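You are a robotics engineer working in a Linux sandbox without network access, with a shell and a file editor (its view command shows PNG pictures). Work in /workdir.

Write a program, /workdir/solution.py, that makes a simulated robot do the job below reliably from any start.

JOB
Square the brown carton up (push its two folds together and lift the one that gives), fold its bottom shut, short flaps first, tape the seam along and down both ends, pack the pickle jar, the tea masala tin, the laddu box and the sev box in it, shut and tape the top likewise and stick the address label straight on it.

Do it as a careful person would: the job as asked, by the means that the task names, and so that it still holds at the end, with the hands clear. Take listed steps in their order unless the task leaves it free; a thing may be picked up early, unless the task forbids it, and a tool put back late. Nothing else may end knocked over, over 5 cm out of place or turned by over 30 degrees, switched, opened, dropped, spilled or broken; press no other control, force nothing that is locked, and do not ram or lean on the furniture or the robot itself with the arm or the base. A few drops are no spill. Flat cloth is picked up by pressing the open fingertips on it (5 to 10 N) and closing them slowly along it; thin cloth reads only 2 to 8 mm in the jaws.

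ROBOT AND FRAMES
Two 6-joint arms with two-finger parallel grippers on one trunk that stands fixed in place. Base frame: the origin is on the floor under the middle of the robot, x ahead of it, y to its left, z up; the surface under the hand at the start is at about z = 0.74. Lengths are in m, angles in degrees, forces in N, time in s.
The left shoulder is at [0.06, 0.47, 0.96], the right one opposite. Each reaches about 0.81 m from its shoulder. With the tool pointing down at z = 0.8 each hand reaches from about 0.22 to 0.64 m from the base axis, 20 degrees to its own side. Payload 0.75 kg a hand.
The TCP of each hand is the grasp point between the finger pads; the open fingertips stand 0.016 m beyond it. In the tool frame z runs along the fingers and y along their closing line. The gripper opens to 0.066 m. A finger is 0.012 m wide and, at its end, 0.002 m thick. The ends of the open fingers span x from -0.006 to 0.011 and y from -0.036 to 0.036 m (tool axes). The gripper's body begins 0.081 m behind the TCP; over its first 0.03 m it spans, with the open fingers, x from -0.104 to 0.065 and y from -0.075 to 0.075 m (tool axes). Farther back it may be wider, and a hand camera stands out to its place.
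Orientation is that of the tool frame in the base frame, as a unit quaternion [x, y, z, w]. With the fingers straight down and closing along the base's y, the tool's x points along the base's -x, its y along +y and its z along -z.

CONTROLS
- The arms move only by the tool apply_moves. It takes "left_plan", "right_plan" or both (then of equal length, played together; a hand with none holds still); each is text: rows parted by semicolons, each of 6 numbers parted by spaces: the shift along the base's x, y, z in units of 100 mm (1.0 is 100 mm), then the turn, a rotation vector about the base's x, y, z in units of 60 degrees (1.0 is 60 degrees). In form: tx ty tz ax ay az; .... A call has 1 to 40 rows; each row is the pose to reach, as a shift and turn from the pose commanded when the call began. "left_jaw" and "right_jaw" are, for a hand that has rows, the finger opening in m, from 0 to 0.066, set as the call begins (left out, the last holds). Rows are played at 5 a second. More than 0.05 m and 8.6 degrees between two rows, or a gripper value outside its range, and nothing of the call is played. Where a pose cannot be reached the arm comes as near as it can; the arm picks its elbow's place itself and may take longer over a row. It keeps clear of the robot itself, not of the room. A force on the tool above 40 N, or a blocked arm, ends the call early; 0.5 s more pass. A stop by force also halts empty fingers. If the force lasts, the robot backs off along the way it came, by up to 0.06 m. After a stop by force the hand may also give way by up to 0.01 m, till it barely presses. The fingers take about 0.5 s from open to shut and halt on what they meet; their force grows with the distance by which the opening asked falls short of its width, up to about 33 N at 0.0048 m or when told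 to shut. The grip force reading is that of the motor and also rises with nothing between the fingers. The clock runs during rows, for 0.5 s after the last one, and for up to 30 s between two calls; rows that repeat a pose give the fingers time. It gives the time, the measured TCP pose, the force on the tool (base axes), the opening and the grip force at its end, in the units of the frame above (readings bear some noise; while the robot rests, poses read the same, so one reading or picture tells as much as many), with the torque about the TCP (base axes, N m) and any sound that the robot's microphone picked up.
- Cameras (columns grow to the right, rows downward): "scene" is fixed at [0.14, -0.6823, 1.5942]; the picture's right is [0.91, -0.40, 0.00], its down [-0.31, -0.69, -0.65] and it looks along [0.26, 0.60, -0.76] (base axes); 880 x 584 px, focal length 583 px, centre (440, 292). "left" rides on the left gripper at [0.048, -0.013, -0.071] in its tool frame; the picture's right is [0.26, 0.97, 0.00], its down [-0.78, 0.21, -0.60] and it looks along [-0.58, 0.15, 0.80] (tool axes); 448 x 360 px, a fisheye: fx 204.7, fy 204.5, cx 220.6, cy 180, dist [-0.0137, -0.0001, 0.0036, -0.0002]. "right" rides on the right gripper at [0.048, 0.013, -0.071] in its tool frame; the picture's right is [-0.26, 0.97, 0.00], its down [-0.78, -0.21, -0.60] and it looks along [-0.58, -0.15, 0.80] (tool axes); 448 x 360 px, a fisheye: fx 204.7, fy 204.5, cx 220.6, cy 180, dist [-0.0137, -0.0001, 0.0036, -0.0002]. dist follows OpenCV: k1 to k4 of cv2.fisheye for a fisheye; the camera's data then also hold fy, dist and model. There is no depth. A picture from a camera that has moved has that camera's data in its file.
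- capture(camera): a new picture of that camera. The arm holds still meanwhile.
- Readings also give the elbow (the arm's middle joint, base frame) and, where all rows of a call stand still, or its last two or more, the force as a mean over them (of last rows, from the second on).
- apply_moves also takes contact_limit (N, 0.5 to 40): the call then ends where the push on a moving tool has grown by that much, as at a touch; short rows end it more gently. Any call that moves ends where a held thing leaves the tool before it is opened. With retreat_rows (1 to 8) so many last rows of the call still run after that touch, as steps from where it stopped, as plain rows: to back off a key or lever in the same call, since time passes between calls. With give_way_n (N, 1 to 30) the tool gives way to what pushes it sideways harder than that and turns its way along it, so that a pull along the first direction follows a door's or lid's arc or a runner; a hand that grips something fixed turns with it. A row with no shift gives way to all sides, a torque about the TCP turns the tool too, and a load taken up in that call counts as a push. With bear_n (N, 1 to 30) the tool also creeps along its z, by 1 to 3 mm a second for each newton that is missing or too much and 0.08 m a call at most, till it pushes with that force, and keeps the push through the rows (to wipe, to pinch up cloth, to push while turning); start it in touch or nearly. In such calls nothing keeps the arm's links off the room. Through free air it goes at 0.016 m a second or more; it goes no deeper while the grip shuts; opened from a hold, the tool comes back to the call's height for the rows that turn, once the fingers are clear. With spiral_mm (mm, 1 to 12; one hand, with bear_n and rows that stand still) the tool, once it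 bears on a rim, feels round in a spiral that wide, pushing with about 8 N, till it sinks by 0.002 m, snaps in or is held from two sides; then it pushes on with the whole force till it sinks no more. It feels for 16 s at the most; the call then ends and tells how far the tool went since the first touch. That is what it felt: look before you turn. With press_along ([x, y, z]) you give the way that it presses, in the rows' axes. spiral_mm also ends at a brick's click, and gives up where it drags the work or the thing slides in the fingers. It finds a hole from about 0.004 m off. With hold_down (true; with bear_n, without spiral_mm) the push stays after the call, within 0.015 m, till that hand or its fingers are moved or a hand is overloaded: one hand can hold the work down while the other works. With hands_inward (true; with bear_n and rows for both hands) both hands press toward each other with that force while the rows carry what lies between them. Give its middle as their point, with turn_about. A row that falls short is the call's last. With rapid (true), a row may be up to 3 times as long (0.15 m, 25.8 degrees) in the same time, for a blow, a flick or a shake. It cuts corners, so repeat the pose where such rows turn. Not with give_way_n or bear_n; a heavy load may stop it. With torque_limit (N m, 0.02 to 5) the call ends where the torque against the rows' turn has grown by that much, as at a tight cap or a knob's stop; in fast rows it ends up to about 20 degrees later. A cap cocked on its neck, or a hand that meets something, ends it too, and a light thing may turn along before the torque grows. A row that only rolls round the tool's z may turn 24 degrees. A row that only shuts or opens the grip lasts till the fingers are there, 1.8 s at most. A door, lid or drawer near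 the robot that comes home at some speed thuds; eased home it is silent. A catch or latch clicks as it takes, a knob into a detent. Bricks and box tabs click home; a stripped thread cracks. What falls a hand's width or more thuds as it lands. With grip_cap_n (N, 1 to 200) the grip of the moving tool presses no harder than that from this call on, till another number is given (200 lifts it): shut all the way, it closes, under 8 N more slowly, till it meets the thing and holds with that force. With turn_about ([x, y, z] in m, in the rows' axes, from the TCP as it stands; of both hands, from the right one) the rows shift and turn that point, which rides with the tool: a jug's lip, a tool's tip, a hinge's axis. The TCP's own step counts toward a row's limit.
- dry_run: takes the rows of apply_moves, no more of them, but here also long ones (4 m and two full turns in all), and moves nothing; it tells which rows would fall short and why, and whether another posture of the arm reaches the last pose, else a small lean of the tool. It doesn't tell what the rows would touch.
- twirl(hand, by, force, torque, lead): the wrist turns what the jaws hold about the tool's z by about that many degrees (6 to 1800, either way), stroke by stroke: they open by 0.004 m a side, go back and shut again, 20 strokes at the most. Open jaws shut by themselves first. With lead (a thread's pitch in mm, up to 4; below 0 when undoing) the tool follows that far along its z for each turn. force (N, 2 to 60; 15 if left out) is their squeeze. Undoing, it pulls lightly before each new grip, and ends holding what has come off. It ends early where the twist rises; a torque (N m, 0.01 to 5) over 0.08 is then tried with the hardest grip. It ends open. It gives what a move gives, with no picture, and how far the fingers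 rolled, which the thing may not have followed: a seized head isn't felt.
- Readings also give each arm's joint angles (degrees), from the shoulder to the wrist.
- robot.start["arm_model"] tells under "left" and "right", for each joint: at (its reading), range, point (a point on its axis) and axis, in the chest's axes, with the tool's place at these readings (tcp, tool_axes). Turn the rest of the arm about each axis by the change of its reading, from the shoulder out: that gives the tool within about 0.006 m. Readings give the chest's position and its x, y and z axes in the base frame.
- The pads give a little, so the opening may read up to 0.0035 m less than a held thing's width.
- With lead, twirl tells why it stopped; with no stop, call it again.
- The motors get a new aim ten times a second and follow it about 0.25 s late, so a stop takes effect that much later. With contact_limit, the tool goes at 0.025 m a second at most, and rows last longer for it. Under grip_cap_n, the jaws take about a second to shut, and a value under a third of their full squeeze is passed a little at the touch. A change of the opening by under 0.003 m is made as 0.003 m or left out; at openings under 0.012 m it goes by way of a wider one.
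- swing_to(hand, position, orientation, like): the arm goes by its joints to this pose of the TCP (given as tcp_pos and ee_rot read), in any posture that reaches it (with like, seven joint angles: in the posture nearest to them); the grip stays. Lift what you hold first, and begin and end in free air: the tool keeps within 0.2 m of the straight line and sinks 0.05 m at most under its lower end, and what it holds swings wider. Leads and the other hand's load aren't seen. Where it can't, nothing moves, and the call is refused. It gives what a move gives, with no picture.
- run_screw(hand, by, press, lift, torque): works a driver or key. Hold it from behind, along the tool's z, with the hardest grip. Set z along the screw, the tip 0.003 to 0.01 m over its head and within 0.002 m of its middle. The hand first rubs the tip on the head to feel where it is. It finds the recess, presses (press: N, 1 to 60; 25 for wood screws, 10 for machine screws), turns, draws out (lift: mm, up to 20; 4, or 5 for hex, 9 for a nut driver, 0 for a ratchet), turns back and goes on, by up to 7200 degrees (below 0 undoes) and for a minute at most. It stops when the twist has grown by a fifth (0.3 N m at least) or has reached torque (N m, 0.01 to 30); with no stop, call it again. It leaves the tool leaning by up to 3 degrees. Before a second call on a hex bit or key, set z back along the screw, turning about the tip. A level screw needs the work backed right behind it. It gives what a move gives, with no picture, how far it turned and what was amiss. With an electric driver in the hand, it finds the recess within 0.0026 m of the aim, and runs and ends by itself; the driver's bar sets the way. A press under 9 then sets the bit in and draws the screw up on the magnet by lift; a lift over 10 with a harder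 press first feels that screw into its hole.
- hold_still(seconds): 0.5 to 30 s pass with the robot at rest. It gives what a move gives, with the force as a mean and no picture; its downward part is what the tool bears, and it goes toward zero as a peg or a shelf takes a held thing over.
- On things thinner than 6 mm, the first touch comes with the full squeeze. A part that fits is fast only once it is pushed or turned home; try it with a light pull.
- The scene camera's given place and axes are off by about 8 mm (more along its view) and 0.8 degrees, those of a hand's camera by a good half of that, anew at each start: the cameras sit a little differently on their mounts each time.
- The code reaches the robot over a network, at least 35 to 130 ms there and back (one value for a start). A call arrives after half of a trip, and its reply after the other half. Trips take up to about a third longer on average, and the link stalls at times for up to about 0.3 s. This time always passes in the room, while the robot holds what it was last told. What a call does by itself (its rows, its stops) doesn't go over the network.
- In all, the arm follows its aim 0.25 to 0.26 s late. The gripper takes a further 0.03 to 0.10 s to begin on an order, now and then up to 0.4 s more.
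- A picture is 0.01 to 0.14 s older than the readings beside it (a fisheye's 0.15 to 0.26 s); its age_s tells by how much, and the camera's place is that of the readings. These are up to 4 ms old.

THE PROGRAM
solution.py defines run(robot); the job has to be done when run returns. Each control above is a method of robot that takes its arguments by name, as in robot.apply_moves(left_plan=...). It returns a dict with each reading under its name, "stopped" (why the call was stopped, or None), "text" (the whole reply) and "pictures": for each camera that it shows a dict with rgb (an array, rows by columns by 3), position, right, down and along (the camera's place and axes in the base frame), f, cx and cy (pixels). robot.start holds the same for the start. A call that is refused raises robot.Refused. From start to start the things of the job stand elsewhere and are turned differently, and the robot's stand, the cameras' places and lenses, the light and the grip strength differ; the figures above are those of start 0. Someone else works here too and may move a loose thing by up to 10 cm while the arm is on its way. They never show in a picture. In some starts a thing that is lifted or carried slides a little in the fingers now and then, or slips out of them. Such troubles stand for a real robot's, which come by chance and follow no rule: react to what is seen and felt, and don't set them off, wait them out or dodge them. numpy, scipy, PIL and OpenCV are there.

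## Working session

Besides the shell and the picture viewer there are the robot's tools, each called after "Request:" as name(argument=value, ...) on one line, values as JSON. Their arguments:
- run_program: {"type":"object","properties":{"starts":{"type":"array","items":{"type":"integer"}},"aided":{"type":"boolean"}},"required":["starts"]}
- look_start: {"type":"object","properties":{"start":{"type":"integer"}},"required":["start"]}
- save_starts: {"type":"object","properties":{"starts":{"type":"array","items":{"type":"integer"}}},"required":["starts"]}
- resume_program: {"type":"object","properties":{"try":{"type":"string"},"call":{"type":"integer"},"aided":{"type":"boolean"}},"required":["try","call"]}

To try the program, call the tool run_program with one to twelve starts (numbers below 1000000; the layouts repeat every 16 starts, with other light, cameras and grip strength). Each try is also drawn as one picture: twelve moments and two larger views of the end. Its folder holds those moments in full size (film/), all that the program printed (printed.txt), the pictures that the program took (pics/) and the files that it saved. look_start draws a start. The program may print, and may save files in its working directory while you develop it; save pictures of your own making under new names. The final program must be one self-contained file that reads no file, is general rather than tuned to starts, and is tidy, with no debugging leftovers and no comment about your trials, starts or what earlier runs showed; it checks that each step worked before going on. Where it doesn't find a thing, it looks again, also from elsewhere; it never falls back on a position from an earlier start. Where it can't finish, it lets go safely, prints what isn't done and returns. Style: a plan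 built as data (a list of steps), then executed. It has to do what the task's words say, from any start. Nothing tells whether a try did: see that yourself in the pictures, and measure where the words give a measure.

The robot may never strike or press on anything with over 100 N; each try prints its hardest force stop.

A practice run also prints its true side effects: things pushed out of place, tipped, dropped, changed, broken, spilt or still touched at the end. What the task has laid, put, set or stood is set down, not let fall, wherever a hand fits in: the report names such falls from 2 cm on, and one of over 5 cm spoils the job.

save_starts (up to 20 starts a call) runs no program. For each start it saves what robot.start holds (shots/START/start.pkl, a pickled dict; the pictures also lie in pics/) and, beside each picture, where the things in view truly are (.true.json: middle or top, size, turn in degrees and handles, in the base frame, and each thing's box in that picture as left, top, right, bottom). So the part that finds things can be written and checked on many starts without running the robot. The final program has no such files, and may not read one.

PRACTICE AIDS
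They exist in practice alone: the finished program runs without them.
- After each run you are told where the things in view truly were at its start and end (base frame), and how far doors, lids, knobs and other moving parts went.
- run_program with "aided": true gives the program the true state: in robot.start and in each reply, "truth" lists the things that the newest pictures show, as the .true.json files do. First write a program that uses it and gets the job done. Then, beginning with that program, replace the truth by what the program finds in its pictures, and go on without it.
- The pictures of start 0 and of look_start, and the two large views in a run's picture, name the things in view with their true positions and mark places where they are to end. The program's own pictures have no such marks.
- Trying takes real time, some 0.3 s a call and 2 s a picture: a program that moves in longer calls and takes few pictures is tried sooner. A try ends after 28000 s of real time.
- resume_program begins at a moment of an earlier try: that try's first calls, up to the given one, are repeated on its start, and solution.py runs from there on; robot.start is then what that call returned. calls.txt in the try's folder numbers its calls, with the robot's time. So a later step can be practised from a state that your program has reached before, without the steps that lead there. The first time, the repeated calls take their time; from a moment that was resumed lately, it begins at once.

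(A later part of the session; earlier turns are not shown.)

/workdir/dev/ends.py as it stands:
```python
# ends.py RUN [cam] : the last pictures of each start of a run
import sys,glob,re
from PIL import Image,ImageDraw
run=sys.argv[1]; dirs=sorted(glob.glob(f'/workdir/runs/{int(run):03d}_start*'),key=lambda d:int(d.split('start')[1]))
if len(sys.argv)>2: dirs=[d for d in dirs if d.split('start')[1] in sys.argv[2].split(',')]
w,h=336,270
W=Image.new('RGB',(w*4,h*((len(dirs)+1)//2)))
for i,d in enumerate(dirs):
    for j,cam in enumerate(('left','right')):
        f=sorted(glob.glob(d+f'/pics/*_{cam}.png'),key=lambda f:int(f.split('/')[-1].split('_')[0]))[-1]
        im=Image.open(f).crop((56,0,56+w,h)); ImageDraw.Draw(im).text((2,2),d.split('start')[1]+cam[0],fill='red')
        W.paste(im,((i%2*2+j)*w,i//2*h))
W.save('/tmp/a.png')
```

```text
start 315: the program ran to its end; ended at 1071 s after 451 calls; force stops 0; side effects: none; picture: runs/103_start315/film.png
truly, at the start (base frame, m): brown carton middle [0.462, -0.07, 0.742], turned -82.0 degrees; pickle jar middle [0.337, 0.314, 0.78], turned 38.0 degrees; brown carton inside top [0.42, -0.076, 0.813], turned -82.0 degrees; tea masala tin middle [0.421, 0.362, 0.779], turned 24.0 degrees; laddu box middle [0.388, 0.225, 0.764], turned 33.0 degrees; sev box middle [0.472, 0.272, 0.766], turned 33.0 degrees; address label middle [0.421, -0.551, 0.815], turned -90.0 degrees; brown carton back bottom flap middle [0.399, -0.22, 0.751], turned to 0.0 degrees (shut 90.0, open 0.0); brown carton back wall middle [0.482, -0.208, 0.751], turned to 178.0 degrees (shut 90.0, open 0.0); brown carton front bottom flap middle [0.379, -0.082, 0.742], turned to 0.0 degrees (shut 90.0, open 0.0); brown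 carton left bottom flap middle [0.378, -0.046, 0.748], turned to 0.0 degrees (shut 90.0, open 0.0); brown carton left wall middle [0.457, -0.035, 0.748], turned to 2.0 degrees (shut 90.0, open 0.0); brown carton back top flap middle [0.565, -0.196, 0.751], turned to 0.0 degrees (shut 90.0, open 0.0); red tape gun middle [0.476, -0.39, 0.769], turned 6.0 degrees; brown carton front top flap middle [0.545, -0.058, 0.742], turned to 0.0 degrees (shut 90.0, open 0.0); yellow tray middle [0.406, 0.29, 0.746], turned 30.0 degrees
truly, at the end (base frame, m): brown carton middle [0.417, -0.064, 0.79], turned -34.0 degrees; address label middle [0.386, -0.109, 0.84], turned 56.0 degrees; label feeder middle [0.447, -0.551, 0.777], turned -90.0 degrees; red tape gun middle [0.484, -0.395, 0.769], turned -1.0 degrees; brown carton back top flap middle [0.357, -0.154, 0.838], turned to 90.1 degrees (shut 90.0, open 0.0); yellow tray middle [0.406, 0.29, 0.746], turned 30.0 degrees; brown carton right top flap middle [0.435, -0.164, 0.834], turned to 90.0 degrees (shut 90.0, open 0.0); brown carton back wall middle [0.337, -0.183, 0.79], turned to 90.6 degrees (shut 90.0, open 0.0); brown carton right wall middle [0.465, -0.184, 0.79], turned to 89.4 degrees (shut 90.0, open 0.0); brown carton front top flap middle [0.397, -0.093, 0.838], turned to 90.3 degrees (shut 90.0, open 0.0); brown carton left top flap middle [0.318, -0.083, 0.834], turned to 89.9 degrees (shut 90.0, open 0.0); brown carton left wall middle [0.289, -0.063, 0.79], turned to 89.4 degrees (shut 90.0, open 0.0)
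truly, parts that move: brown carton back bottom flap turns from 90 (shut) to 0 (open) degrees: 0 at the start, -2.2 to 90.3 on the way, 90 at the end; brown carton back wall turns from 90 (shut) to 0 (open) degrees: 178 at the start, 45 to 178 on the way, 90.6 at the end; brown carton front bottom flap turns from 90 (shut) to 0 (open) degrees: 0 at the start, -3.8 to 90.3 on the way, 90 at the end; brown carton left bottom flap turns from 90 (shut) to 0 (open) degrees: 0 at the start, -0.7 to 132.2 on the way, 89.7 at the end; brown carton left wall turns from 90 (shut) to 0 (open) degrees: 2 at the start, 2 to 135 on the way, 89.4 at the end; brown carton back top flap turns from 90 (shut) to 0 (open) degrees: 0 at the start, -72.5 to 90.3 on the way, 90.1 at the end; brown carton front top flap turns from 90 (shut) to 0 (open) degrees: 0 at the start, -75.6 to 90.3 on the way, 90.3 at the end; brown carton left top flap turns from 90 (shut) to 0 (open) degrees: 0 at the start, -82.1 to 101.1 on the way, 89.9 at the end
Hitch at 637 s: a move was stopped in row 6 (left hand): the held thing left the tool.
The carton is packed, taped and labelled.

start 316: the program ran to its end; ended at 1362 s after 594 calls; force stops 1, the hardest at 40 N; side effects: none; picture: runs/103_start316/film.png
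truly, at the start (base frame, m): brown carton middle [0.432, 0.126, 0.742], turned -83.0 degrees; pickle jar middle [0.468, 0.466, 0.78], turned -11.0 degrees; brown carton inside top [0.39, 0.121, 0.813], turned -83.0 degrees; tea masala tin middle [0.558, 0.435, 0.779], turned -25.0 degrees; laddu box middle [0.434, 0.369, 0.764], turned -16.0 degrees; sev box middle [0.525, 0.338, 0.766], turned -16.0 degrees; address label middle [0.38, -0.349, 0.815], turned -88.0 degrees; brown carton back bottom flap middle [0.364, -0.023, 0.751], turned to 0.0 degrees (shut 90.0, open 0.0); brown carton back wall middle [0.448, -0.013, 0.751], turned to 178.0 degrees (shut 90.0, open 0.0); brown carton front bottom flap middle [0.348, 0.116, 0.742], turned to 0.0 degrees (shut 90.0, open 0.0); brown carton left bottom flap middle [0.348, 0.152, 0.748], turned to 0.0 degrees (shut 90.0, open 0.0); brown carton back top flap middle [0.531, -0.003, 0.751], turned to 0.0 degrees (shut 90.0, open 0.0); brown carton left wall middle [0.428, 0.161, 0.748], turned to 2.0 degrees (shut 90.0, open 0.0); red tape gun middle [0.447, -0.187, 0.769], turned 0.0 degrees; brown carton front top flap middle [0.515, 0.136, 0.742], turned to 0.0 degrees (shut 90.0, open 0.0); brown carton left top flap middle [0.507, 0.17, 0.748], turned to 0.0 degrees (shut 90.0, open 0.0)
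truly, at the end (base frame, m): brown carton middle [0.447, 0.063, 0.79], turned -7.0 degrees; address label middle [0.445, -0.031, 0.84], turned -95.0 degrees; label feeder middle [0.406, -0.348, 0.777], turned -88.0 degrees; yellow tray middle [0.494, 0.403, 0.746], turned -18.0 degrees; folded yellow t-shirt middle [0.484, -0.659, 0.77], turned -89.0 degrees; red tape gun middle [0.451, -0.186, 0.769], turned 0.0 degrees; folded yellow t-shirt middle [0.487, -0.655, 0.75], turned -91.0 degrees; brown carton back wall middle [0.433, -0.08, 0.79], turned to 91.0 degrees (shut 90.0, open 0.0); brown carton back top flap middle [0.437, -0.044, 0.838], turned to 90.0 degrees (shut 90.0, open 0.0)
truly, parts that move: brown carton back bottom flap turns from 90 (shut) to 0 (open) degrees: 0 at the start, -2.2 to 90.3 on the way, 90 at the end; brown carton back wall turns from 90 (shut) to 0 (open) degrees: 178 at the start, 45 to 178 on the way, 91 at the end; brown carton front bottom flap turns from 90 (shut) to 0 (open) degrees: 0 at the start, -1.5 to 90.3 on the way, 90 at the end; brown carton left bottom flap turns from 90 (shut) to 0 (open) degrees: 0 at the start, -0.5 to 131.8 on the way, 89.7 at the end; brown carton back top flap turns from 90 (shut) to 0 (open) degrees: 0 at the start, -82 to 90.3 on the way, 90 at the end; brown carton left wall turns from 90 (shut) to 0 (open) degrees: 2 at the start, 2 to 135 on the way, 89 at the end; brown carton front top flap turns from 90 (shut) to 0 (open) degrees: 0 at the start, -78.2 to 90.3 on the way, 90.2 at the end; brown carton left top flap turns from 90 (shut) to 0 (open) degrees: 0 at the start, -84.5 to 96.3 on the way, 89.9 at the end
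Hitch at 452 s: there is no free way for the right arm.
Hitch at 501 s: the tape has gaps.
Hitch at 651 s: a move was stopped in row 22 (right hand): the force on the tool passed its limit at 40 N (the readings are from after the stop).
Hitch at 908 s: something is in the way of the sev box.
The carton is packed, taped and labelled.

start 317: the program ran to its end; ended at 1047 s after 434 calls; force stops 0; side effects: none; picture: runs/103_start317/film.png
truly, at the start (base frame, m): pickle jar middle [0.524, 0.267, 0.78], turned -152.0 degrees; brown carton inside top [0.329, -0.025, 0.813], turned -75.0 degrees; tea masala tin middle [0.434, 0.235, 0.779], turned -166.0 degrees; laddu box middle [0.489, 0.364, 0.764], turned -157.0 degrees; sev box middle [0.399, 0.332, 0.766], turned -157.0 degrees; address label middle [0.402, -0.495, 0.815], turned -94.0 degrees; brown carton left bottom flap middle [0.284, -0.001, 0.748], turned to 0.0 degrees (shut 90.0, open 0.0); brown carton front bottom flap middle [0.289, -0.036, 0.742], turned to 0.0 degrees (shut 90.0, open 0.0); brown carton back bottom flap middle [0.325, -0.171, 0.751], turned to 0.0 degrees (shut 90.0, open 0.0); brown carton left wall middle [0.361, 0.02, 0.748], turned to 2.0 degrees (shut 90.0, open 0.0); brown carton back wall middle [0.406, -0.149, 0.751], turned to 178.0 degrees (shut 90.0, open 0.0); brown carton left top flap middle [0.438, 0.04, 0.748], turned to 0.0 degrees (shut 90.0, open 0.0); brown carton front top flap middle [0.451, 0.007, 0.742], turned to 0.0 degrees (shut 90.0, open 0.0); brown carton back top flap middle [0.487, -0.128, 0.751], turned to 0.0 degrees (shut 90.0, open 0.0); yellow tray middle [0.46, 0.303, 0.746], turned -160.0 degrees; red tape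 gun middle [0.417, -0.345, 0.769], turned -4.0 degrees
truly, at the end (base frame, m): brown carton middle [0.402, -0.072, 0.79], turned -35.0 degrees; address label middle [0.373, -0.116, 0.841], turned 55.0 degrees; label feeder middle [0.428, -0.497, 0.777], turned -94.0 degrees; red tape gun middle [0.424, -0.348, 0.769], turned -12.0 degrees; brown carton back top flap middle [0.339, -0.16, 0.838], turned to 89.8 degrees (shut 90.0, open 0.0); brown carton right top flap middle [0.418, -0.171, 0.834], turned to 89.9 degrees (shut 90.0, open 0.0); brown carton back wall middle [0.318, -0.189, 0.79], turned to 89.7 degrees (shut 90.0, open 0.0); yellow tray middle [0.46, 0.303, 0.746], turned -160.0 degrees; brown carton right wall middle [0.447, -0.192, 0.79], turned to 90.3 degrees (shut 90.0, open 0.0); brown carton front top flap middle [0.381, -0.101, 0.838], turned to 90.3 degrees (shut 90.0, open 0.0); brown carton left top flap middle [0.302, -0.09, 0.834], turned to 89.9 degrees (shut 90.0, open 0.0); brown carton left wall middle [0.273, -0.069, 0.79], turned to 90.3 degrees (shut 90.0, open 0.0)
truly, parts that move: brown carton left bottom flap turns from 90 (shut) to 0 (open) degrees: 0 at the start, -0.6 to 131.6 on the way, 89.7 at the end; brown carton front bottom flap turns from 90 (shut) to 0 (open) degrees: 0 at the start, -1.3 to 90.3 on the way, 90 at the end; brown carton back bottom flap turns from 90 (shut) to 0 (open) degrees: 0 at the start, -1.3 to 90.3 on the way, 90 at the end; brown carton left wall turns from 90 (shut) to 0 (open) degrees: 2 at the start, 2 to 132.1 on the way, 90.3 at the end; brown carton back wall turns from 90 (shut) to 0 (open) degrees: 178 at the start, 47.9 to 178 on the way, 89.7 at the end; brown carton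 left top flap turns from 90 (shut) to 0 (open) degrees: 0 at the start, -87.7 to 101.7 on the way, 89.9 at the end; brown carton front top flap turns from 90 (shut) to 0 (open) degrees: 0 at the start, -79.3 to 90.3 on the way, 90.3 at the end; brown carton back top flap turns from 90 (shut) to 0 (open) degrees: 0 at the start, -83.4 to 90.3 on the way, 89.8 at the end
The carton is packed, taped and labelled.

start 318: the program ran to its end; ended at 1135 s after 481 calls; force stops 0; side effects: none; picture: runs/103_start318/film.png
truly, at the start (base frame, m): pickle jar middle [0.48, 0.287, 0.78], turned 162.0 degrees; brown carton inside top [0.411, 0.086, 0.813], turned -104.0 degrees; tea masala tin middle [0.394, 0.329, 0.779], turned 148.0 degrees; laddu box middle [0.526, 0.379, 0.764], turned 157.0 degrees; sev box middle [0.44, 0.422, 0.766], turned 157.0 degrees; address label middle [0.374, -0.402, 0.815], turned -93.0 degrees; brown carton back bottom flap middle [0.337, -0.04, 0.751], turned to 0.0 degrees (shut 90.0, open 0.0); brown carton right bottom flap middle [0.332, -0.075, 0.744], turned to -0.0 degrees (shut 90.0, open 0.0); brown carton back wall middle [0.418, -0.06, 0.751], turned to 178.0 degrees (shut 90.0, open 0.0); brown carton right wall middle [0.41, -0.094, 0.744], turned to 2.0 degrees (shut 90.0, open 0.0); brown carton front bottom flap middle [0.37, 0.096, 0.742], turned to 0.0 degrees (shut 90.0, open 0.0); brown carton left bottom flap middle [0.383, 0.129, 0.748], turned to 0.0 degrees (shut 90.0, open 0.0); yellow tray middle [0.462, 0.357, 0.746], turned 154.0 degrees; brown carton left wall middle [0.46, 0.11, 0.748], turned to 2.0 degrees (shut 90.0, open 0.0); brown carton back top flap middle [0.5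, -0.08, 0.751], turned to 0.0 degrees (shut 90.0, open 0.0); brown carton right top flap middle [0.487, -0.113, 0.744], turned to -0.0 degrees (shut 90.0, open 0.0)
truly, at the end (base frame, m): brown carton middle [0.476, 0.032, 0.79], turned -11.0 degrees; address label middle [0.463, -0.062, 0.84], turned -99.0 degrees; label feeder middle [0.4, -0.404, 0.777], turned -93.0 degrees; yellow tray middle [0.462, 0.357, 0.746], turned 154.0 degrees; red tape gun middle [0.524, -0.225, 0.769], turned 3.0 degrees; brown carton back wall middle [0.449, -0.109, 0.79], turned to 90.6 degrees (shut 90.0, open 0.0); brown carton back top flap middle [0.456, -0.074, 0.838], turned to 89.8 degrees (shut 90.0, open 0.0); folded yellow t-shirt middle [0.533, -0.709, 0.77], turned -89.0 degrees; folded yellow t-shirt middle [0.537, -0.705, 0.75], turned -91.0 degrees
truly, parts that move: brown carton back bottom flap turns from 90 (shut) to 0 (open) degrees: 0 at the start, -1.4 to 90.3 on the way, 90 at the end; brown carton right bottom flap turns from 90 (shut) to 0 (open) degrees: -0 at the start, -1.1 to 132.5 on the way, 89.7 at the end; brown carton back wall turns from 90 (shut) to 0 (open) degrees: 178 at the start, 47.1 to 178 on the way, 90.6 at the end; brown carton right wall turns from 90 (shut) to 0 (open) degrees: 2 at the start, 2 to 132.9 on the way, 89.4 at the end; brown carton front bottom flap turns from 90 (shut) to 0 (open) degrees: 0 at the start, -1.7 to 90.3 on the way, 90 at the end; brown carton left bottom flap turns from 90 (shut) to 0 (open) degrees: 0 at the start, -1.8 to 108.8 on the way, 89.7 at the end; brown carton left wall turns from 90 (shut) to 0 (open) degrees: 2 at the start, 2 to 132.9 on the way, 89.4 at the end; brown carton back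 top flap turns from 90 (shut) to 0 (open) degrees: 0 at the start, -84.3 to 90.3 on the way, 89.8 at the end
The carton is packed, taped and labelled.

start 319: the program ran to its end; ended at 1034 s after 449 calls; force stops 0; side effects: none; picture: runs/103_start319/film.png
truly, at the start (base frame, m): brown carton middle [0.414, -0.007, 0.742], turned -90.0 degrees; pickle jar middle [0.413, 0.255, 0.78], turned 124.0 degrees; brown carton inside top [0.372, -0.007, 0.813], turned -90.0 degrees; tea masala tin middle [0.37, 0.341, 0.779], turned 110.0 degrees; laddu box middle [0.505, 0.3, 0.764], turned 119.0 degrees; sev box middle [0.463, 0.387, 0.766], turned 119.0 degrees; address label middle [0.39, -0.503, 0.815], turned -88.0 degrees; brown carton back bottom flap middle [0.331, -0.148, 0.751], turned to 0.0 degrees (shut 90.0, open 0.0); brown carton back wall middle [0.415, -0.147, 0.751], turned to 178.0 degrees (shut 90.0, open 0.0); brown carton front bottom flap middle [0.331, -0.008, 0.742], turned to 0.0 degrees (shut 90.0, open 0.0); brown carton left bottom flap middle [0.334, 0.027, 0.748], turned to 0.0 degrees (shut 90.0, open 0.0); brown carton left wall middle [0.414, 0.028, 0.748], turned to 2.0 degrees (shut 90.0, open 0.0); brown carton back top flap middle [0.499, -0.147, 0.751], turned to 0.0 degrees (shut 90.0, open 0.0); brown carton front top flap middle [0.498, -0.007, 0.742], turned to 0.0 degrees (shut 90.0, open 0.0); brown carton left top flap middle [0.494, 0.028, 0.748], turned to 0.0 degrees (shut 90.0, open 0.0); red tape gun middle [0.437, -0.324, 0.769], turned 1.0 degrees
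truly, at the end (base frame, m): brown carton middle [0.41, -0.069, 0.79], turned -35.0 degrees; address label middle [0.355, -0.143, 0.84], turned 52.0 degrees; label feeder middle [0.416, -0.502, 0.777], turned -88.0 degrees; red tape gun middle [0.445, -0.326, 0.769], turned 0.0 degrees; yellow tray middle [0.441, 0.322, 0.746], turned 116.0 degrees; brown carton back top flap middle [0.346, -0.156, 0.838], turned to 90.1 degrees (shut 90.0, open 0.0); brown carton right top flap middle [0.426, -0.168, 0.834], turned to 89.9 degrees (shut 90.0, open 0.0); brown carton back wall middle [0.325, -0.185, 0.79], turned to 89.2 degrees (shut 90.0, open 0.0); brown carton right wall middle [0.455, -0.189, 0.79], turned to 90.8 degrees (shut 90.0, open 0.0); brown carton front top flap middle [0.389, -0.098, 0.838], turned to 90.2 degrees (shut 90.0, open 0.0); brown carton left top flap middle [0.309, -0.087, 0.834], turned to 89.9 degrees (shut 90.0, open 0.0); brown carton left wall middle [0.28, -0.066, 0.79], turned to 90.8 degrees (shut 90.0, open 0.0)
truly, parts that move: brown carton back bottom flap turns from 90 (shut) to 0 (open) degrees: 0 at the start, -1.4 to 90.3 on the way, 90 at the end; brown carton back wall turns from 90 (shut) to 0 (open) degrees: 178 at the start, 46.4 to 178 on the way, 89.2 at the end; brown carton front bottom flap turns from 90 (shut) to 0 (open) degrees: 0 at the start, -3.5 to 90.4 on the way, 90 at the end; brown carton left bottom flap turns from 90 (shut) to 0 (open) degrees: 0 at the start, -0.8 to 131.9 on the way, 89.7 at the end; brown carton left wall turns from 90 (shut) to 0 (open) degrees: 2 at the start, 2 to 133.6 on the way, 90.8 at the end; brown carton back top flap turns from 90 (shut) to 0 (open) degrees: 0 at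 the start, -81.2 to 90.3 on the way, 90.1 at the end; brown carton front top flap turns from 90 (shut) to 0 (open) degrees: 0 at the start, -80 to 90.3 on the way, 90.2 at the end; brown carton left top flap turns from 90 (shut) to 0 (open) degrees: 0 at the start, -81.1 to 99.9 on the way, 89.9 at the end
Hitch at 572 s: the tea masala tin was missed.
The carton is packed, taped and labelled.

start 320: the program ran to its end; ended at 1061 s after 461 calls; force stops 0; side effects: none; picture: runs/103_start320/film.png
truly, at the start (base frame, m): brown carton middle [0.467, -0.021, 0.742], turned -79.0 degrees; pickle jar middle [0.554, 0.392, 0.78], turned -71.0 degrees; brown carton inside top [0.425, -0.029, 0.813], turned -79.0 degrees; tea masala tin middle [0.573, 0.298, 0.779], turned -85.0 degrees; laddu box middle [0.453, 0.372, 0.764], turned -76.0 degrees; sev box middle [0.472, 0.278, 0.766], turned -76.0 degrees; address label middle [0.427, -0.499, 0.815], turned -95.0 degrees; brown carton back bottom flap middle [0.411, -0.174, 0.751], turned to 0.0 degrees (shut 90.0, open 0.0); brown carton front bottom flap middle [0.384, -0.037, 0.742], turned to 0.0 degrees (shut 90.0, open 0.0); brown carton left bottom flap middle [0.381, -0.002, 0.748], turned to 0.0 degrees (shut 90.0, open 0.0); brown carton back wall middle [0.493, -0.158, 0.751], turned to 178.0 degrees (shut 90.0, open 0.0); brown carton left wall middle [0.46, 0.013, 0.748], turned to 2.0 degrees (shut 90.0, open 0.0); brown carton back top flap middle [0.575, -0.142, 0.751], turned to 0.0 degrees (shut 90.0, open 0.0); brown carton front top flap middle [0.549, -0.005, 0.742], turned to 0.0 degrees (shut 90.0, open 0.0); brown carton left top flap middle [0.538, 0.029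, 0.748], turned to 0.0 degrees (shut 90.0, open 0.0); red tape gun middle [0.488, -0.327, 0.769], turned 1.0 degrees
truly, at the end (base frame, m): brown carton middle [0.445, -0.106, 0.79], turned -42.0 degrees; address label middle [0.392, -0.179, 0.84], turned 48.0 degrees; label feeder middle [0.453, -0.501, 0.777], turned -95.0 degrees; brown carton back top flap middle [0.372, -0.186, 0.838], turned to 90.1 degrees (shut 90.0, open 0.0); brown carton back wall middle [0.348, -0.213, 0.79], turned to 90.0 degrees (shut 90.0, open 0.0); red tape gun middle [0.498, -0.328, 0.769], turned 0.0 degrees; yellow tray middle [0.51, 0.334, 0.746], turned -79.0 degrees; brown carton front top flap middle [0.421, -0.133, 0.838], turned to 90.2 degrees (shut 90.0, open 0.0); brown carton left top flap middle [0.344, -0.112, 0.834], turned to 89.9 degrees (shut 90.0, open 0.0); brown carton left wall middle [0.317, -0.088, 0.79], turned to 90.0 degrees (shut 90.0, open 0.0)
truly, parts that move: brown carton back bottom flap turns from 90 (shut) to 0 (open) degrees: 0 at the start, 0 to 90.3 on the way, 90 at the end; brown carton front bottom flap turns from 90 (shut) to 0 (open) degrees: 0 at the start, -2.5 to 90.3 on the way, 90 at the end; brown carton left bottom flap turns from 90 (shut) to 0 (open) degrees: 0 at the start, -3.8 to 122 on the way, 89.7 at the end; brown carton back wall turns from 90 (shut) to 0 (open) degrees: 178 at the start, 45 to 178 on the way, 90 at the end; brown carton left wall turns from 90 (shut) to 0 (open) degrees: 2 at the start, 2 to 135 on the way, 90 at the end; brown carton back top flap turns from 90 (shut) to 0 (open) degrees: 0 at the start, -82.7 to 90.3 on the way, 90.1 at the end; brown carton front top flap turns from 90 (shut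) to 0 (open) degrees: 0 at the start, -82 to 90.3 on the way, 90.2 at the end; brown carton left top flap turns from 90 (shut) to 0 (open) degrees: 0 at the start, -84.9 to 101 on the way, 89.9 at the end
Hitch at 601 s: the tea masala tin isn't where it was.
The carton is packed, taped and labelled.

start 321: the program ran to its end; ended at 1097 s after 472 calls; force stops 0; side effects: none; picture: runs/103_start321/film.png
truly, at the start (base frame, m): brown carton middle [0.427, 0.05, 0.742], turned -91.0 degrees; pickle jar middle [0.53, 0.464, 0.78], turned -54.0 degrees; brown carton inside top [0.384, 0.051, 0.813], turned -91.0 degrees; tea masala tin middle [0.576, 0.379, 0.779], turned -68.0 degrees; laddu box middle [0.44, 0.415, 0.764], turned -59.0 degrees; sev box middle [0.486, 0.33, 0.766], turned -59.0 degrees; address label middle [0.382, -0.46, 0.815], turned -82.0 degrees; brown carton back bottom flap middle [0.34, -0.088, 0.751], turned to 0.0 degrees (shut 90.0, open 0.0); brown carton back wall middle [0.424, -0.09, 0.751], turned to 178.0 degrees (shut 90.0, open 0.0); brown carton front bottom flap middle [0.343, 0.052, 0.742], turned to 0.0 degrees (shut 90.0, open 0.0); brown carton left bottom flap middle [0.347, 0.087, 0.748], turned to 0.0 degrees (shut 90.0, open 0.0); yellow tray middle [0.505, 0.395, 0.746], turned -62.0 degrees; brown carton back top flap middle [0.508, -0.091, 0.751], turned to 0.0 degrees (shut 90.0, open 0.0); brown carton left wall middle [0.427, 0.085, 0.748], turned to 2.0 degrees (shut 90.0, open 0.0); brown carton front top flap middle [0.51, 0.049, 0.742], turned to 0.0 degrees (shut 90.0, open 0.0); brown carton left top flap middle [0.507, 0.084, 0.748], turned to 0.0 degrees (shut 90.0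, open 0.0)
truly, at the end (base frame, m): brown carton middle [0.437, -0.047, 0.79], turned -46.0 degrees; address label middle [0.402, -0.086, 0.84], turned -135.0 degrees; label feeder middle [0.408, -0.457, 0.777], turned -82.0 degrees; yellow tray middle [0.505, 0.395, 0.746], turned -62.0 degrees; red tape gun middle [0.447, -0.277, 0.769], turned -8.0 degrees; brown carton right top flap middle [0.435, -0.147, 0.834], turned to 89.9 degrees (shut 90.0, open 0.0); brown carton back top flap middle [0.358, -0.121, 0.838], turned to 90.0 degrees (shut 90.0, open 0.0); brown carton back wall middle [0.333, -0.146, 0.79], turned to 89.2 degrees (shut 90.0, open 0.0); brown carton right wall middle [0.459, -0.173, 0.79], turned to 90.8 degrees (shut 90.0, open 0.0); brown carton front top flap middle [0.412, -0.072, 0.838], turned to 90.2 degrees (shut 90.0, open 0.0); brown carton left top flap middle [0.335, -0.046, 0.834], turned to 89.9 degrees (shut 90.0, open 0.0); folded yellow t-shirt middle [0.483, -0.759, 0.77], turned -89.0 degrees
truly, parts that move: brown carton back bottom flap turns from 90 (shut) to 0 (open) degrees: 0 at the start, 0 to 90.3 on the way, 90 at the end; brown carton back wall turns from 90 (shut) to 0 (open) degrees: 178 at the start, 45 to 178 on the way, 89.2 at the end; brown carton front bottom flap turns from 90 (shut) to 0 (open) degrees: 0 at the start, -1.8 to 90.3 on the way, 90 at the end; brown carton left bottom flap turns from 90 (shut) to 0 (open) degrees: 0 at the start, -0.1 to 131.6 on the way, 89.7 at the end; brown carton back top flap turns from 90 (shut) to 0 (open) degrees: 0 at the start, -80.9 to 90.3 on the way, 90 at the end; brown carton left wall turns from 90 (shut) to 0 (open) degrees: 2 at the start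, 2 to 135 on the way, 90.8 at the end; brown carton front top flap turns from 90 (shut) to 0 (open) degrees: 0 at the start, -74.2 to 90.3 on the way, 90.2 at the end; brown carton left top flap turns from 90 (shut) to 0 (open) degrees: 0 at the start, -87.6 to 101.1 on the way, 89.9 at the end
The carton is packed, taped and labelled.

start 322: the program ran to its end; ended at 1252 s after 510 calls; force stops 1, the hardest at 50 N; side effects: none; picture: runs/103_start322/film.png
truly, at the start (base frame, m): brown carton middle [0.393, 0.153, 0.742], turned -62.0 degrees; pickle jar middle [0.377, 0.381, 0.78], turned 110.0 degrees; brown carton inside top [0.356, 0.133, 0.813], turned -62.0 degrees; tea masala tin middle [0.356, 0.474, 0.779], turned 96.0 degrees; laddu box middle [0.477, 0.402, 0.764], turned 105.0 degrees; sev box middle [0.457, 0.496, 0.766], turned 105.0 degrees; address label middle [0.44, -0.348, 0.815], turned -90.0 degrees; brown carton back bottom flap middle [0.385, -0.01, 0.751], turned to 0.0 degrees (shut 90.0, open 0.0); brown carton front bottom flap middle [0.319, 0.113, 0.742], turned to 0.0 degrees (shut 90.0, open 0.0); brown carton left bottom flap middle [0.306, 0.146, 0.748], turned to 0.0 degrees (shut 90.0, open 0.0); brown carton back wall middle [0.459, 0.029, 0.751], turned to 178.0 degrees (shut 90.0, open 0.0); brown carton left wall middle [0.377, 0.184, 0.748], turned to 2.0 degrees (shut 90.0, open 0.0); yellow tray middle [0.42, 0.439, 0.746], turned 102.0 degrees; red tape gun middle [0.444, -0.177, 0.769], turned -6.0 degrees; brown carton back top flap middle [0.533, 0.069, 0.751], turned to 0.0 degrees (shut 90.0, open 0.0); brown carton front top flap middle [0.467, 0.192, 0.742], turned to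 0.0 degrees (shut 90.0, open 0.0)
truly, at the end (base frame, m): brown carton middle [0.437, 0.06, 0.79], turned -6.0 degrees; address label middle [0.424, -0.032, 0.84], turned -97.0 degrees; yellow tray middle [0.42, 0.439, 0.746], turned 102.0 degrees; label feeder middle [0.466, -0.347, 0.777], turned -90.0 degrees; folded yellow t-shirt middle [0.484, -0.659, 0.77], turned -89.0 degrees; red tape gun middle [0.45, -0.185, 0.769], turned 4.0 degrees; folded yellow t-shirt middle [0.487, -0.655, 0.75], turned -91.0 degrees; brown carton back wall middle [0.421, -0.082, 0.79], turned to 90.0 degrees (shut 90.0, open 0.0); brown carton back top flap middle [0.425, -0.047, 0.838], turned to 90.1 degrees (shut 90.0, open 0.0)
truly, parts that move: brown carton back bottom flap turns from 90 (shut) to 0 (open) degrees: 0 at the start, 0 to 90.3 on the way, 90 at the end; brown carton front bottom flap turns from 90 (shut) to 0 (open) degrees: 0 at the start, -2 to 90.3 on the way, 90 at the end; brown carton left bottom flap turns from 90 (shut) to 0 (open) degrees: 0 at the start, -1.3 to 114.7 on the way, 89.7 at the end; brown carton back wall turns from 90 (shut) to 0 (open) degrees: 178 at the start, 45 to 178 on the way, 90 at the end; brown carton left wall turns from 90 (shut) to 0 (open) degrees: 2 at the start, 2 to 135 on the way, 90 at the end; brown carton back top flap turns from 90 (shut) to 0 (open) degrees: 0 at the start, -79.7 to 90.3 on the way, 90.1 at the end; brown carton front top flap turns from 90 (shut) to 0 (open) degrees: 0 at the start, -76.2 to 90.3 on the way, 90.2 at the end; brown carton right bottom flap turns from 90 (shut) to 0 (open) degrees: -0 at the start, -3 to 124.9 on the way, 89.7 at the end
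Hitch at 84 s: a move was stopped in row 3 (left hand): the force on the tool passed its limit at 50 N (the readings are from after the stop).
Hitch at 702 s: the tea masala tin isn't where it was.
The carton is packed, taped and labelled.

start 323: the program ran to its end; ended at 1029 s after 443 calls; force stops 0; side effects: none; picture: runs/103_start323/film.png
truly, at the start (base frame, m): pickle jar middle [0.368, 0.274, 0.78], turned 53.0 degrees; brown carton inside top [0.382, -0.01, 0.813], turned -90.0 degrees; tea masala tin middle [0.436, 0.341, 0.779], turned 39.0 degrees; laddu box middle [0.44, 0.2, 0.764], turned 48.0 degrees; sev box middle [0.509, 0.268, 0.766], turned 48.0 degrees; address label middle [0.393, -0.495, 0.815], turned -90.0 degrees; brown carton back bottom flap middle [0.341, -0.15, 0.751], turned to 0.0 degrees (shut 90.0, open 0.0); brown carton front bottom flap middle [0.341, -0.01, 0.742], turned to 0.0 degrees (shut 90.0, open 0.0); brown carton left bottom flap middle [0.345, 0.025, 0.748], turned to 0.0 degrees (shut 90.0, open 0.0); brown carton right bottom flap middle [0.345, -0.185, 0.744], turned to -0.0 degrees (shut 90.0, open 0.0); brown carton back wall middle [0.425, -0.15, 0.751], turned to 178.0 degrees (shut 90.0, open 0.0); brown carton left wall middle [0.424, 0.025, 0.748], turned to 2.0 degrees (shut 90.0, open 0.0); brown carton right wall middle [0.425, -0.185, 0.744], turned to 2.0 degrees (shut 90.0, open 0.0); brown carton back top flap middle [0.508, -0.15, 0.751], turned to 0.0 degrees (shut 90.0, open 0.0); brown carton front top flap middle [0.508, -0.01, 0.742], turned to 0.0 degrees (shut 90.0, open 0.0); brown carton left top flap middle [0.504, 0.025, 0.748], turned to 0.0 degrees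 (shut 90.0, open 0.0)
truly, at the end (base frame, m): brown carton middle [0.398, -0.075, 0.79], turned -36.0 degrees; address label middle [0.368, -0.115, 0.84], turned 54.0 degrees; label feeder middle [0.419, -0.495, 0.777], turned -90.0 degrees; red tape gun middle [0.465, -0.352, 0.769], turned -16.0 degrees; brown carton back top flap middle [0.333, -0.162, 0.838], turned to 90.0 degrees (shut 90.0, open 0.0); brown carton right top flap middle [0.413, -0.175, 0.834], turned to 90.0 degrees (shut 90.0, open 0.0); brown carton back wall middle [0.312, -0.191, 0.79], turned to 89.9 degrees (shut 90.0, open 0.0); brown carton right wall middle [0.441, -0.196, 0.79], turned to 90.1 degrees (shut 90.0, open 0.0); yellow tray middle [0.441, 0.268, 0.746], turned 45.0 degrees; brown carton front top flap middle [0.377, -0.104, 0.838], turned to 90.3 degrees (shut 90.0, open 0.0); brown carton left top flap middle [0.298, -0.091, 0.834], turned to 89.9 degrees (shut 90.0, open 0.0); brown carton left wall middle [0.269, -0.07, 0.79], turned to 90.1 degrees (shut 90.0, open 0.0)
truly, parts that move: brown carton back bottom flap turns from 90 (shut) to 0 (open) degrees: 0 at the start, -22.3 to 90.3 on the way, 90 at the end; brown carton front bottom flap turns from 90 (shut) to 0 (open) degrees: 0 at the start, -15.3 to 90.4 on the way, 90 at the end; brown carton left bottom flap turns from 90 (shut) to 0 (open) degrees: 0 at the start, -0.5 to 131.7 on the way, 89.7 at the end; brown carton right bottom flap turns from 90 (shut) to 0 (open) degrees: -0 at the start, -1.1 to 124.7 on the way, 89.7 at the end; brown carton back wall turns from 90 (shut) to 0 (open) degrees: 178 at the start, 45 to 178 on the way, 89.9 at the end; brown carton left wall turns from 90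 (shut) to 0 (open) degrees: 2 at the start, 2 to 135 on the way, 90.1 at the end; brown carton right wall turns from 90 (shut) to 0 (open) degrees: 2 at the start, 2 to 135 on the way, 90.1 at the end; brown carton back top flap turns from 90 (shut) to 0 (open) degrees: 0 at the start, -81.6 to 90.3 on the way, 90 at the end
Hitch at 188 s: a flap catches on something.
Hitch at 219 s: a flap catches on something.
The carton is packed, taped and labelled.
```

```bash
cd /workdir; cmp solution.py old/solution_103.py && echo same; python3 dev/ends.py 103; ls runs/103_start314 runs/103_start314/pics | tail -40; cat runs/103_start314/printed.txt | tail -30
```

```text
same
565_left.json
565_left.png
566_right.json
566_right.png
569_right.json
569_right.png
583_left.json
583_left.png
584_right.json
584_right.png
591_left.json
591_left.png
592_right.json
592_right.png
595_right.json
595_right.png
609_left.json
609_left.png
610_right.json
610_right.png
617_left.json
617_left.png
618_right.json
618_right.png
621_right.json
621_right.png
634_left.json
634_left.png
635_right.json
635_right.png
643_left.json
643_left.png
644_right.json
644_right.png
647_right.json
647_right.png
660_left.json
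660_left.png
661_right.json
661_right.png
Hitch at 107 s: the fold did not give.
Hitch at 704 s: the laddu box isn't where it was.
Hitch at 1089 s: a move was stopped in row 8 (right hand): the held thing left the tool.
Hitch at 1142 s: the label isn't on the carton.
Hitch at 1196 s: the label isn't on the carton.
Hitch at 1250 s: the label isn't on the carton.
Hitch at 1304 s: the label isn't on the carton.
Hitch at 1359 s: the label isn't on the carton.
Stopped, as the label isn't on the carton. Not done: stick the label on; press the label down; take the hands away
```

View /tmp/a.png

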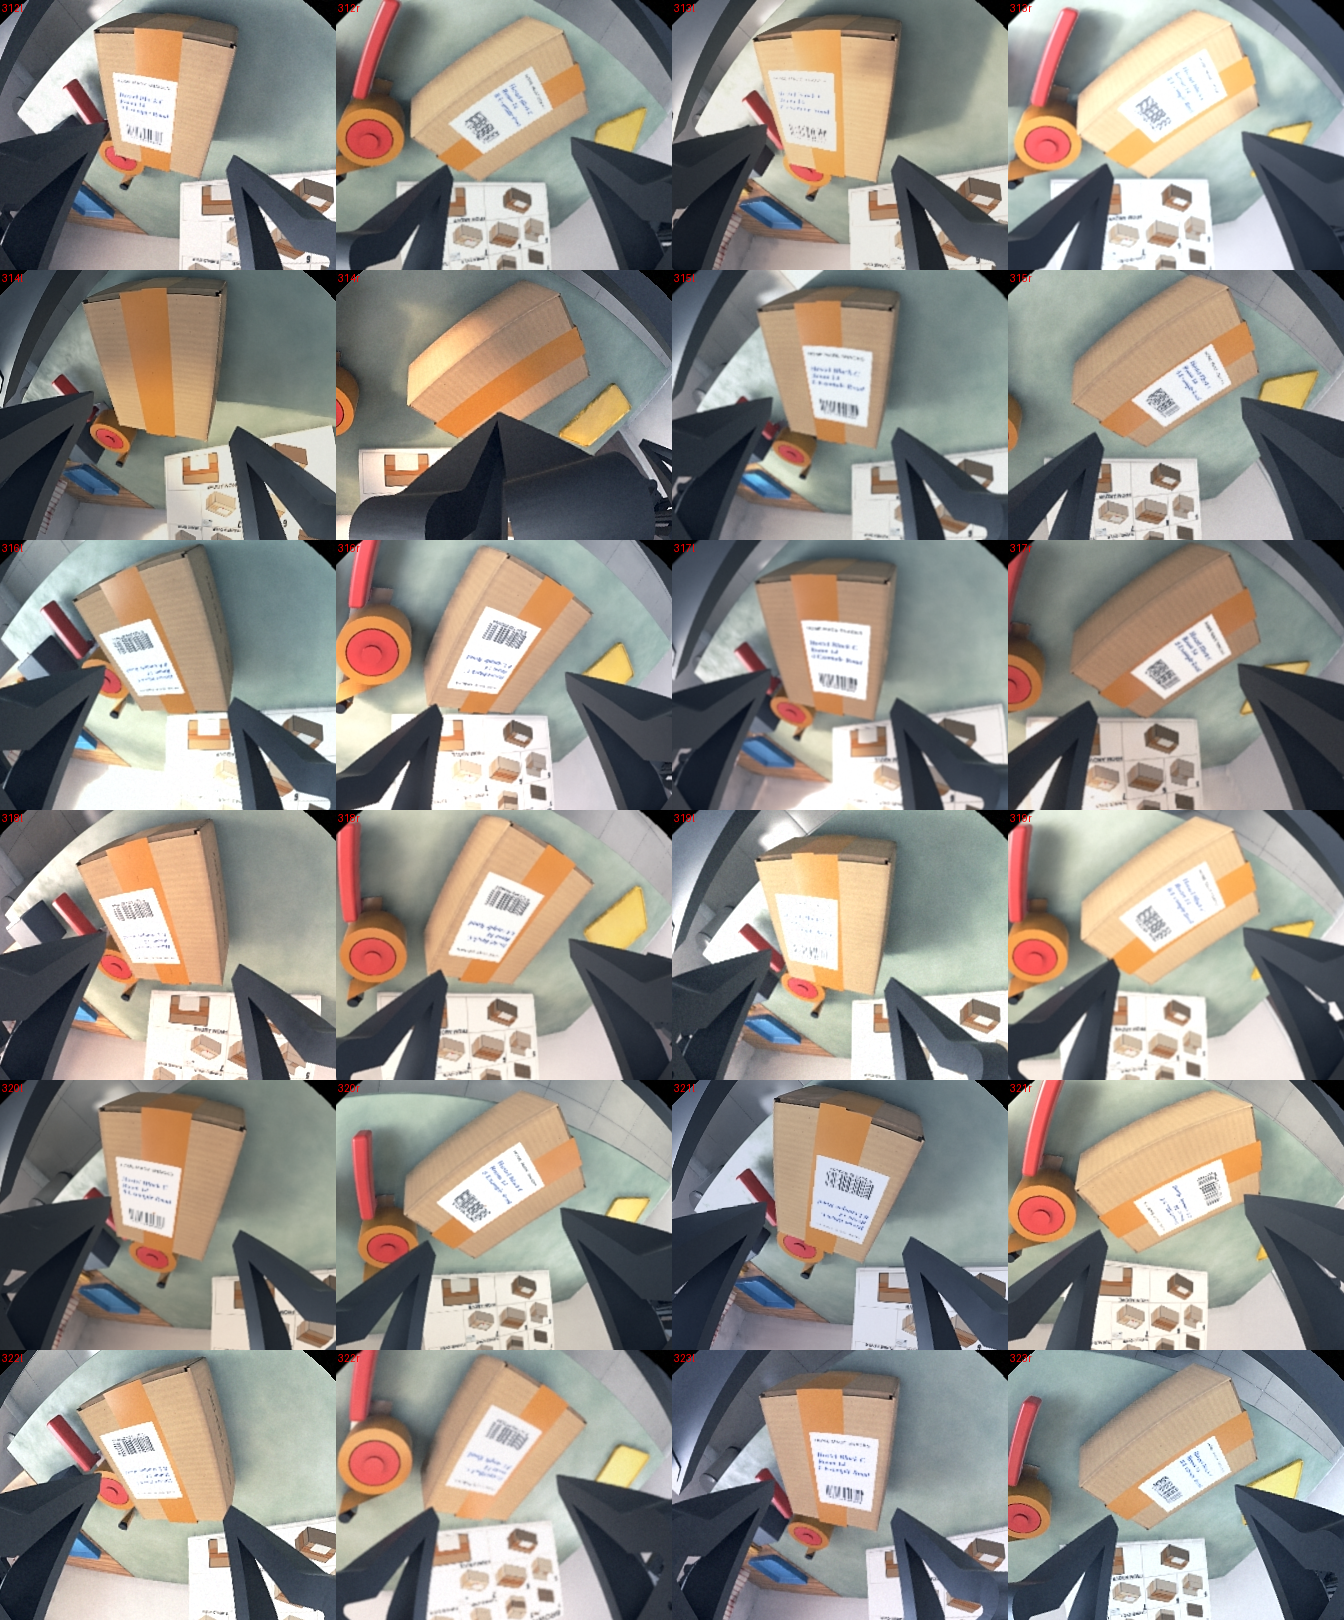

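```bash
cd /workdir; cat src/m_pack.py | sed -n '/^def find_label/,$p' | head -260; grep -n "def " src/m_pack.py; grep -n -i "1[01][0-9][0-9]\." runs/103_start314/calls.txt | sed -n 1,90p | cut -c1-160
```

```text
10:def berth(carton, name, about_face=0):
16:def is_packed(job, name):
20:def set_down(job, place):
34:def put_back(job):
40:def pack(job, name):
52:    def grip_at(pitch):
55:    def legs(hand, yaw, pitch, about_face):
82:def check_packing(job):
102:def label_grip(swing, dip, camera_up):
108:def label_spots(carton):
113:def laying(spot, grip):
119:def label_leg(spot, grip):
125:def pinning(spot, height, *form):
130:def pin_choice(job, spot):
136:def rated_spots(job):
141:def take_label(job):
146:    def legs(hand, spot, lack, *form):
150:    def cost(spot, lack, swing, dip, camera_up):
164:def pin_label(job, spot, form):
174:def lay_label(job):
195:def label_on_feeder(job):
201:def label_on_carton(job):
203:    def pose(values):
206:    def build(values):
209:    def score(values):
218:def stick_label(job):
230:def smooth_label(job):
234:    def dabs(heights, *form):
237:    def legs(hand, *form):
441:441 1004.6 s apply_moves
442:442 1006.2 s apply_moves
443:443 1011.3 s apply_moves
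444:444 1013.5 s apply_moves
445:445 1017.8 s apply_moves
446:446 1023.0 s apply_moves
447:447 1023.0 s capture
448:448 1026.8 s apply_moves
449:449 1026.9 s capture
450:450 1029.5 s apply_moves
451:451 1033.9 s apply_moves
452:452 1035.7 s apply_moves
453:453 1040.5 s apply_moves
454:454 1041.8 s apply_moves
455:455 1047.5 s apply_moves
456:456 1047.6 s capture
457:457 1049.3 s apply_moves
458:458 1051.5 s apply_moves
459:459 1053.1 s apply_moves
460:460 1054.9 s apply_moves
461:461 1055.0 s capture
462:462 1061.3 s apply_moves
463:463 1061.4 s capture
464:464 1061.5 s capture
465:465 1064.6 s apply_moves
466:466 1064.7 s capture
467:467 1067.6 s apply_moves
468:468 1067.7 s capture
469:469 1071.5 s apply_moves
470:470 1075.2 s apply_moves
471:471 1075.3 s capture
472:472 1081.4 s apply_moves
473:473 1081.5 s capture
474:474 1083.5 s apply_moves
475:475 1084.8 s apply_moves
476:476 1086.7 s apply_moves
477:477 1088.7 s apply_moves
478:478 1090.8 s hold_still
479:479 1092.2 s apply_moves
480:480 1093.5 s apply_moves
481:481 1094.7 s apply_moves
482:482 1098.3 s apply_moves
483:483 1102.2 s apply_moves
484:484 1102.3 s capture
485:485 1102.4 s capture
486:486 1106.5 s apply_moves
487:487 1109.7 s apply_moves
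488:488 1109.8 s capture
489:489 1116.0 s apply_moves
490:490 1119.0 s apply_moves
491:491 1123.0 s apply_moves
492:492 1124.4 s apply_moves
493:493 1125.8 s apply_moves
494:494 1127.0 s apply_moves
495:495 1128.3 s apply_moves
496:496 1129.9 s apply_moves
497:497 1132.3 s apply_moves
498:498 1133.5 s apply_moves
499:499 1134.9 s apply_moves
500:500 1141.7 s apply_moves
501:501 1141.8 s capture
502:502 1141.9 s capture
503:503 1144.4 s hold_still
504:504 1145.8 s apply_moves
505:505 1147.0 s apply_moves
506:506 1150.3 s apply_moves
507:507 1152.4 s apply_moves
508:508 1156.6 s apply_moves
509:509 1156.7 s capture
510:510 1156.8 s capture
511:511 1160.8 s apply_moves
512:512 1164.0 s apply_moves
513:513 1164.1 s capture
514:514 1170.1 s apply_moves
515:515 1172.9 s apply_moves
516:516 1176.9 s apply_moves
517:517 1178.2 s apply_moves
518:518 1179.8 s apply_moves
519:519 1181.0 s apply_moves
520:520 1182.2 s apply_moves
521:521 1183.8 s apply_moves
522:522 1186.2 s apply_moves
523:523 1187.5 s apply_moves
524:524 1188.9 s apply_moves
525:525 1195.6 s apply_moves
526:526 1195.7 s capture
527:527 1195.9 s capture
528:528 1198.5 s hold_still
529:529 1199.8 s apply_moves
```

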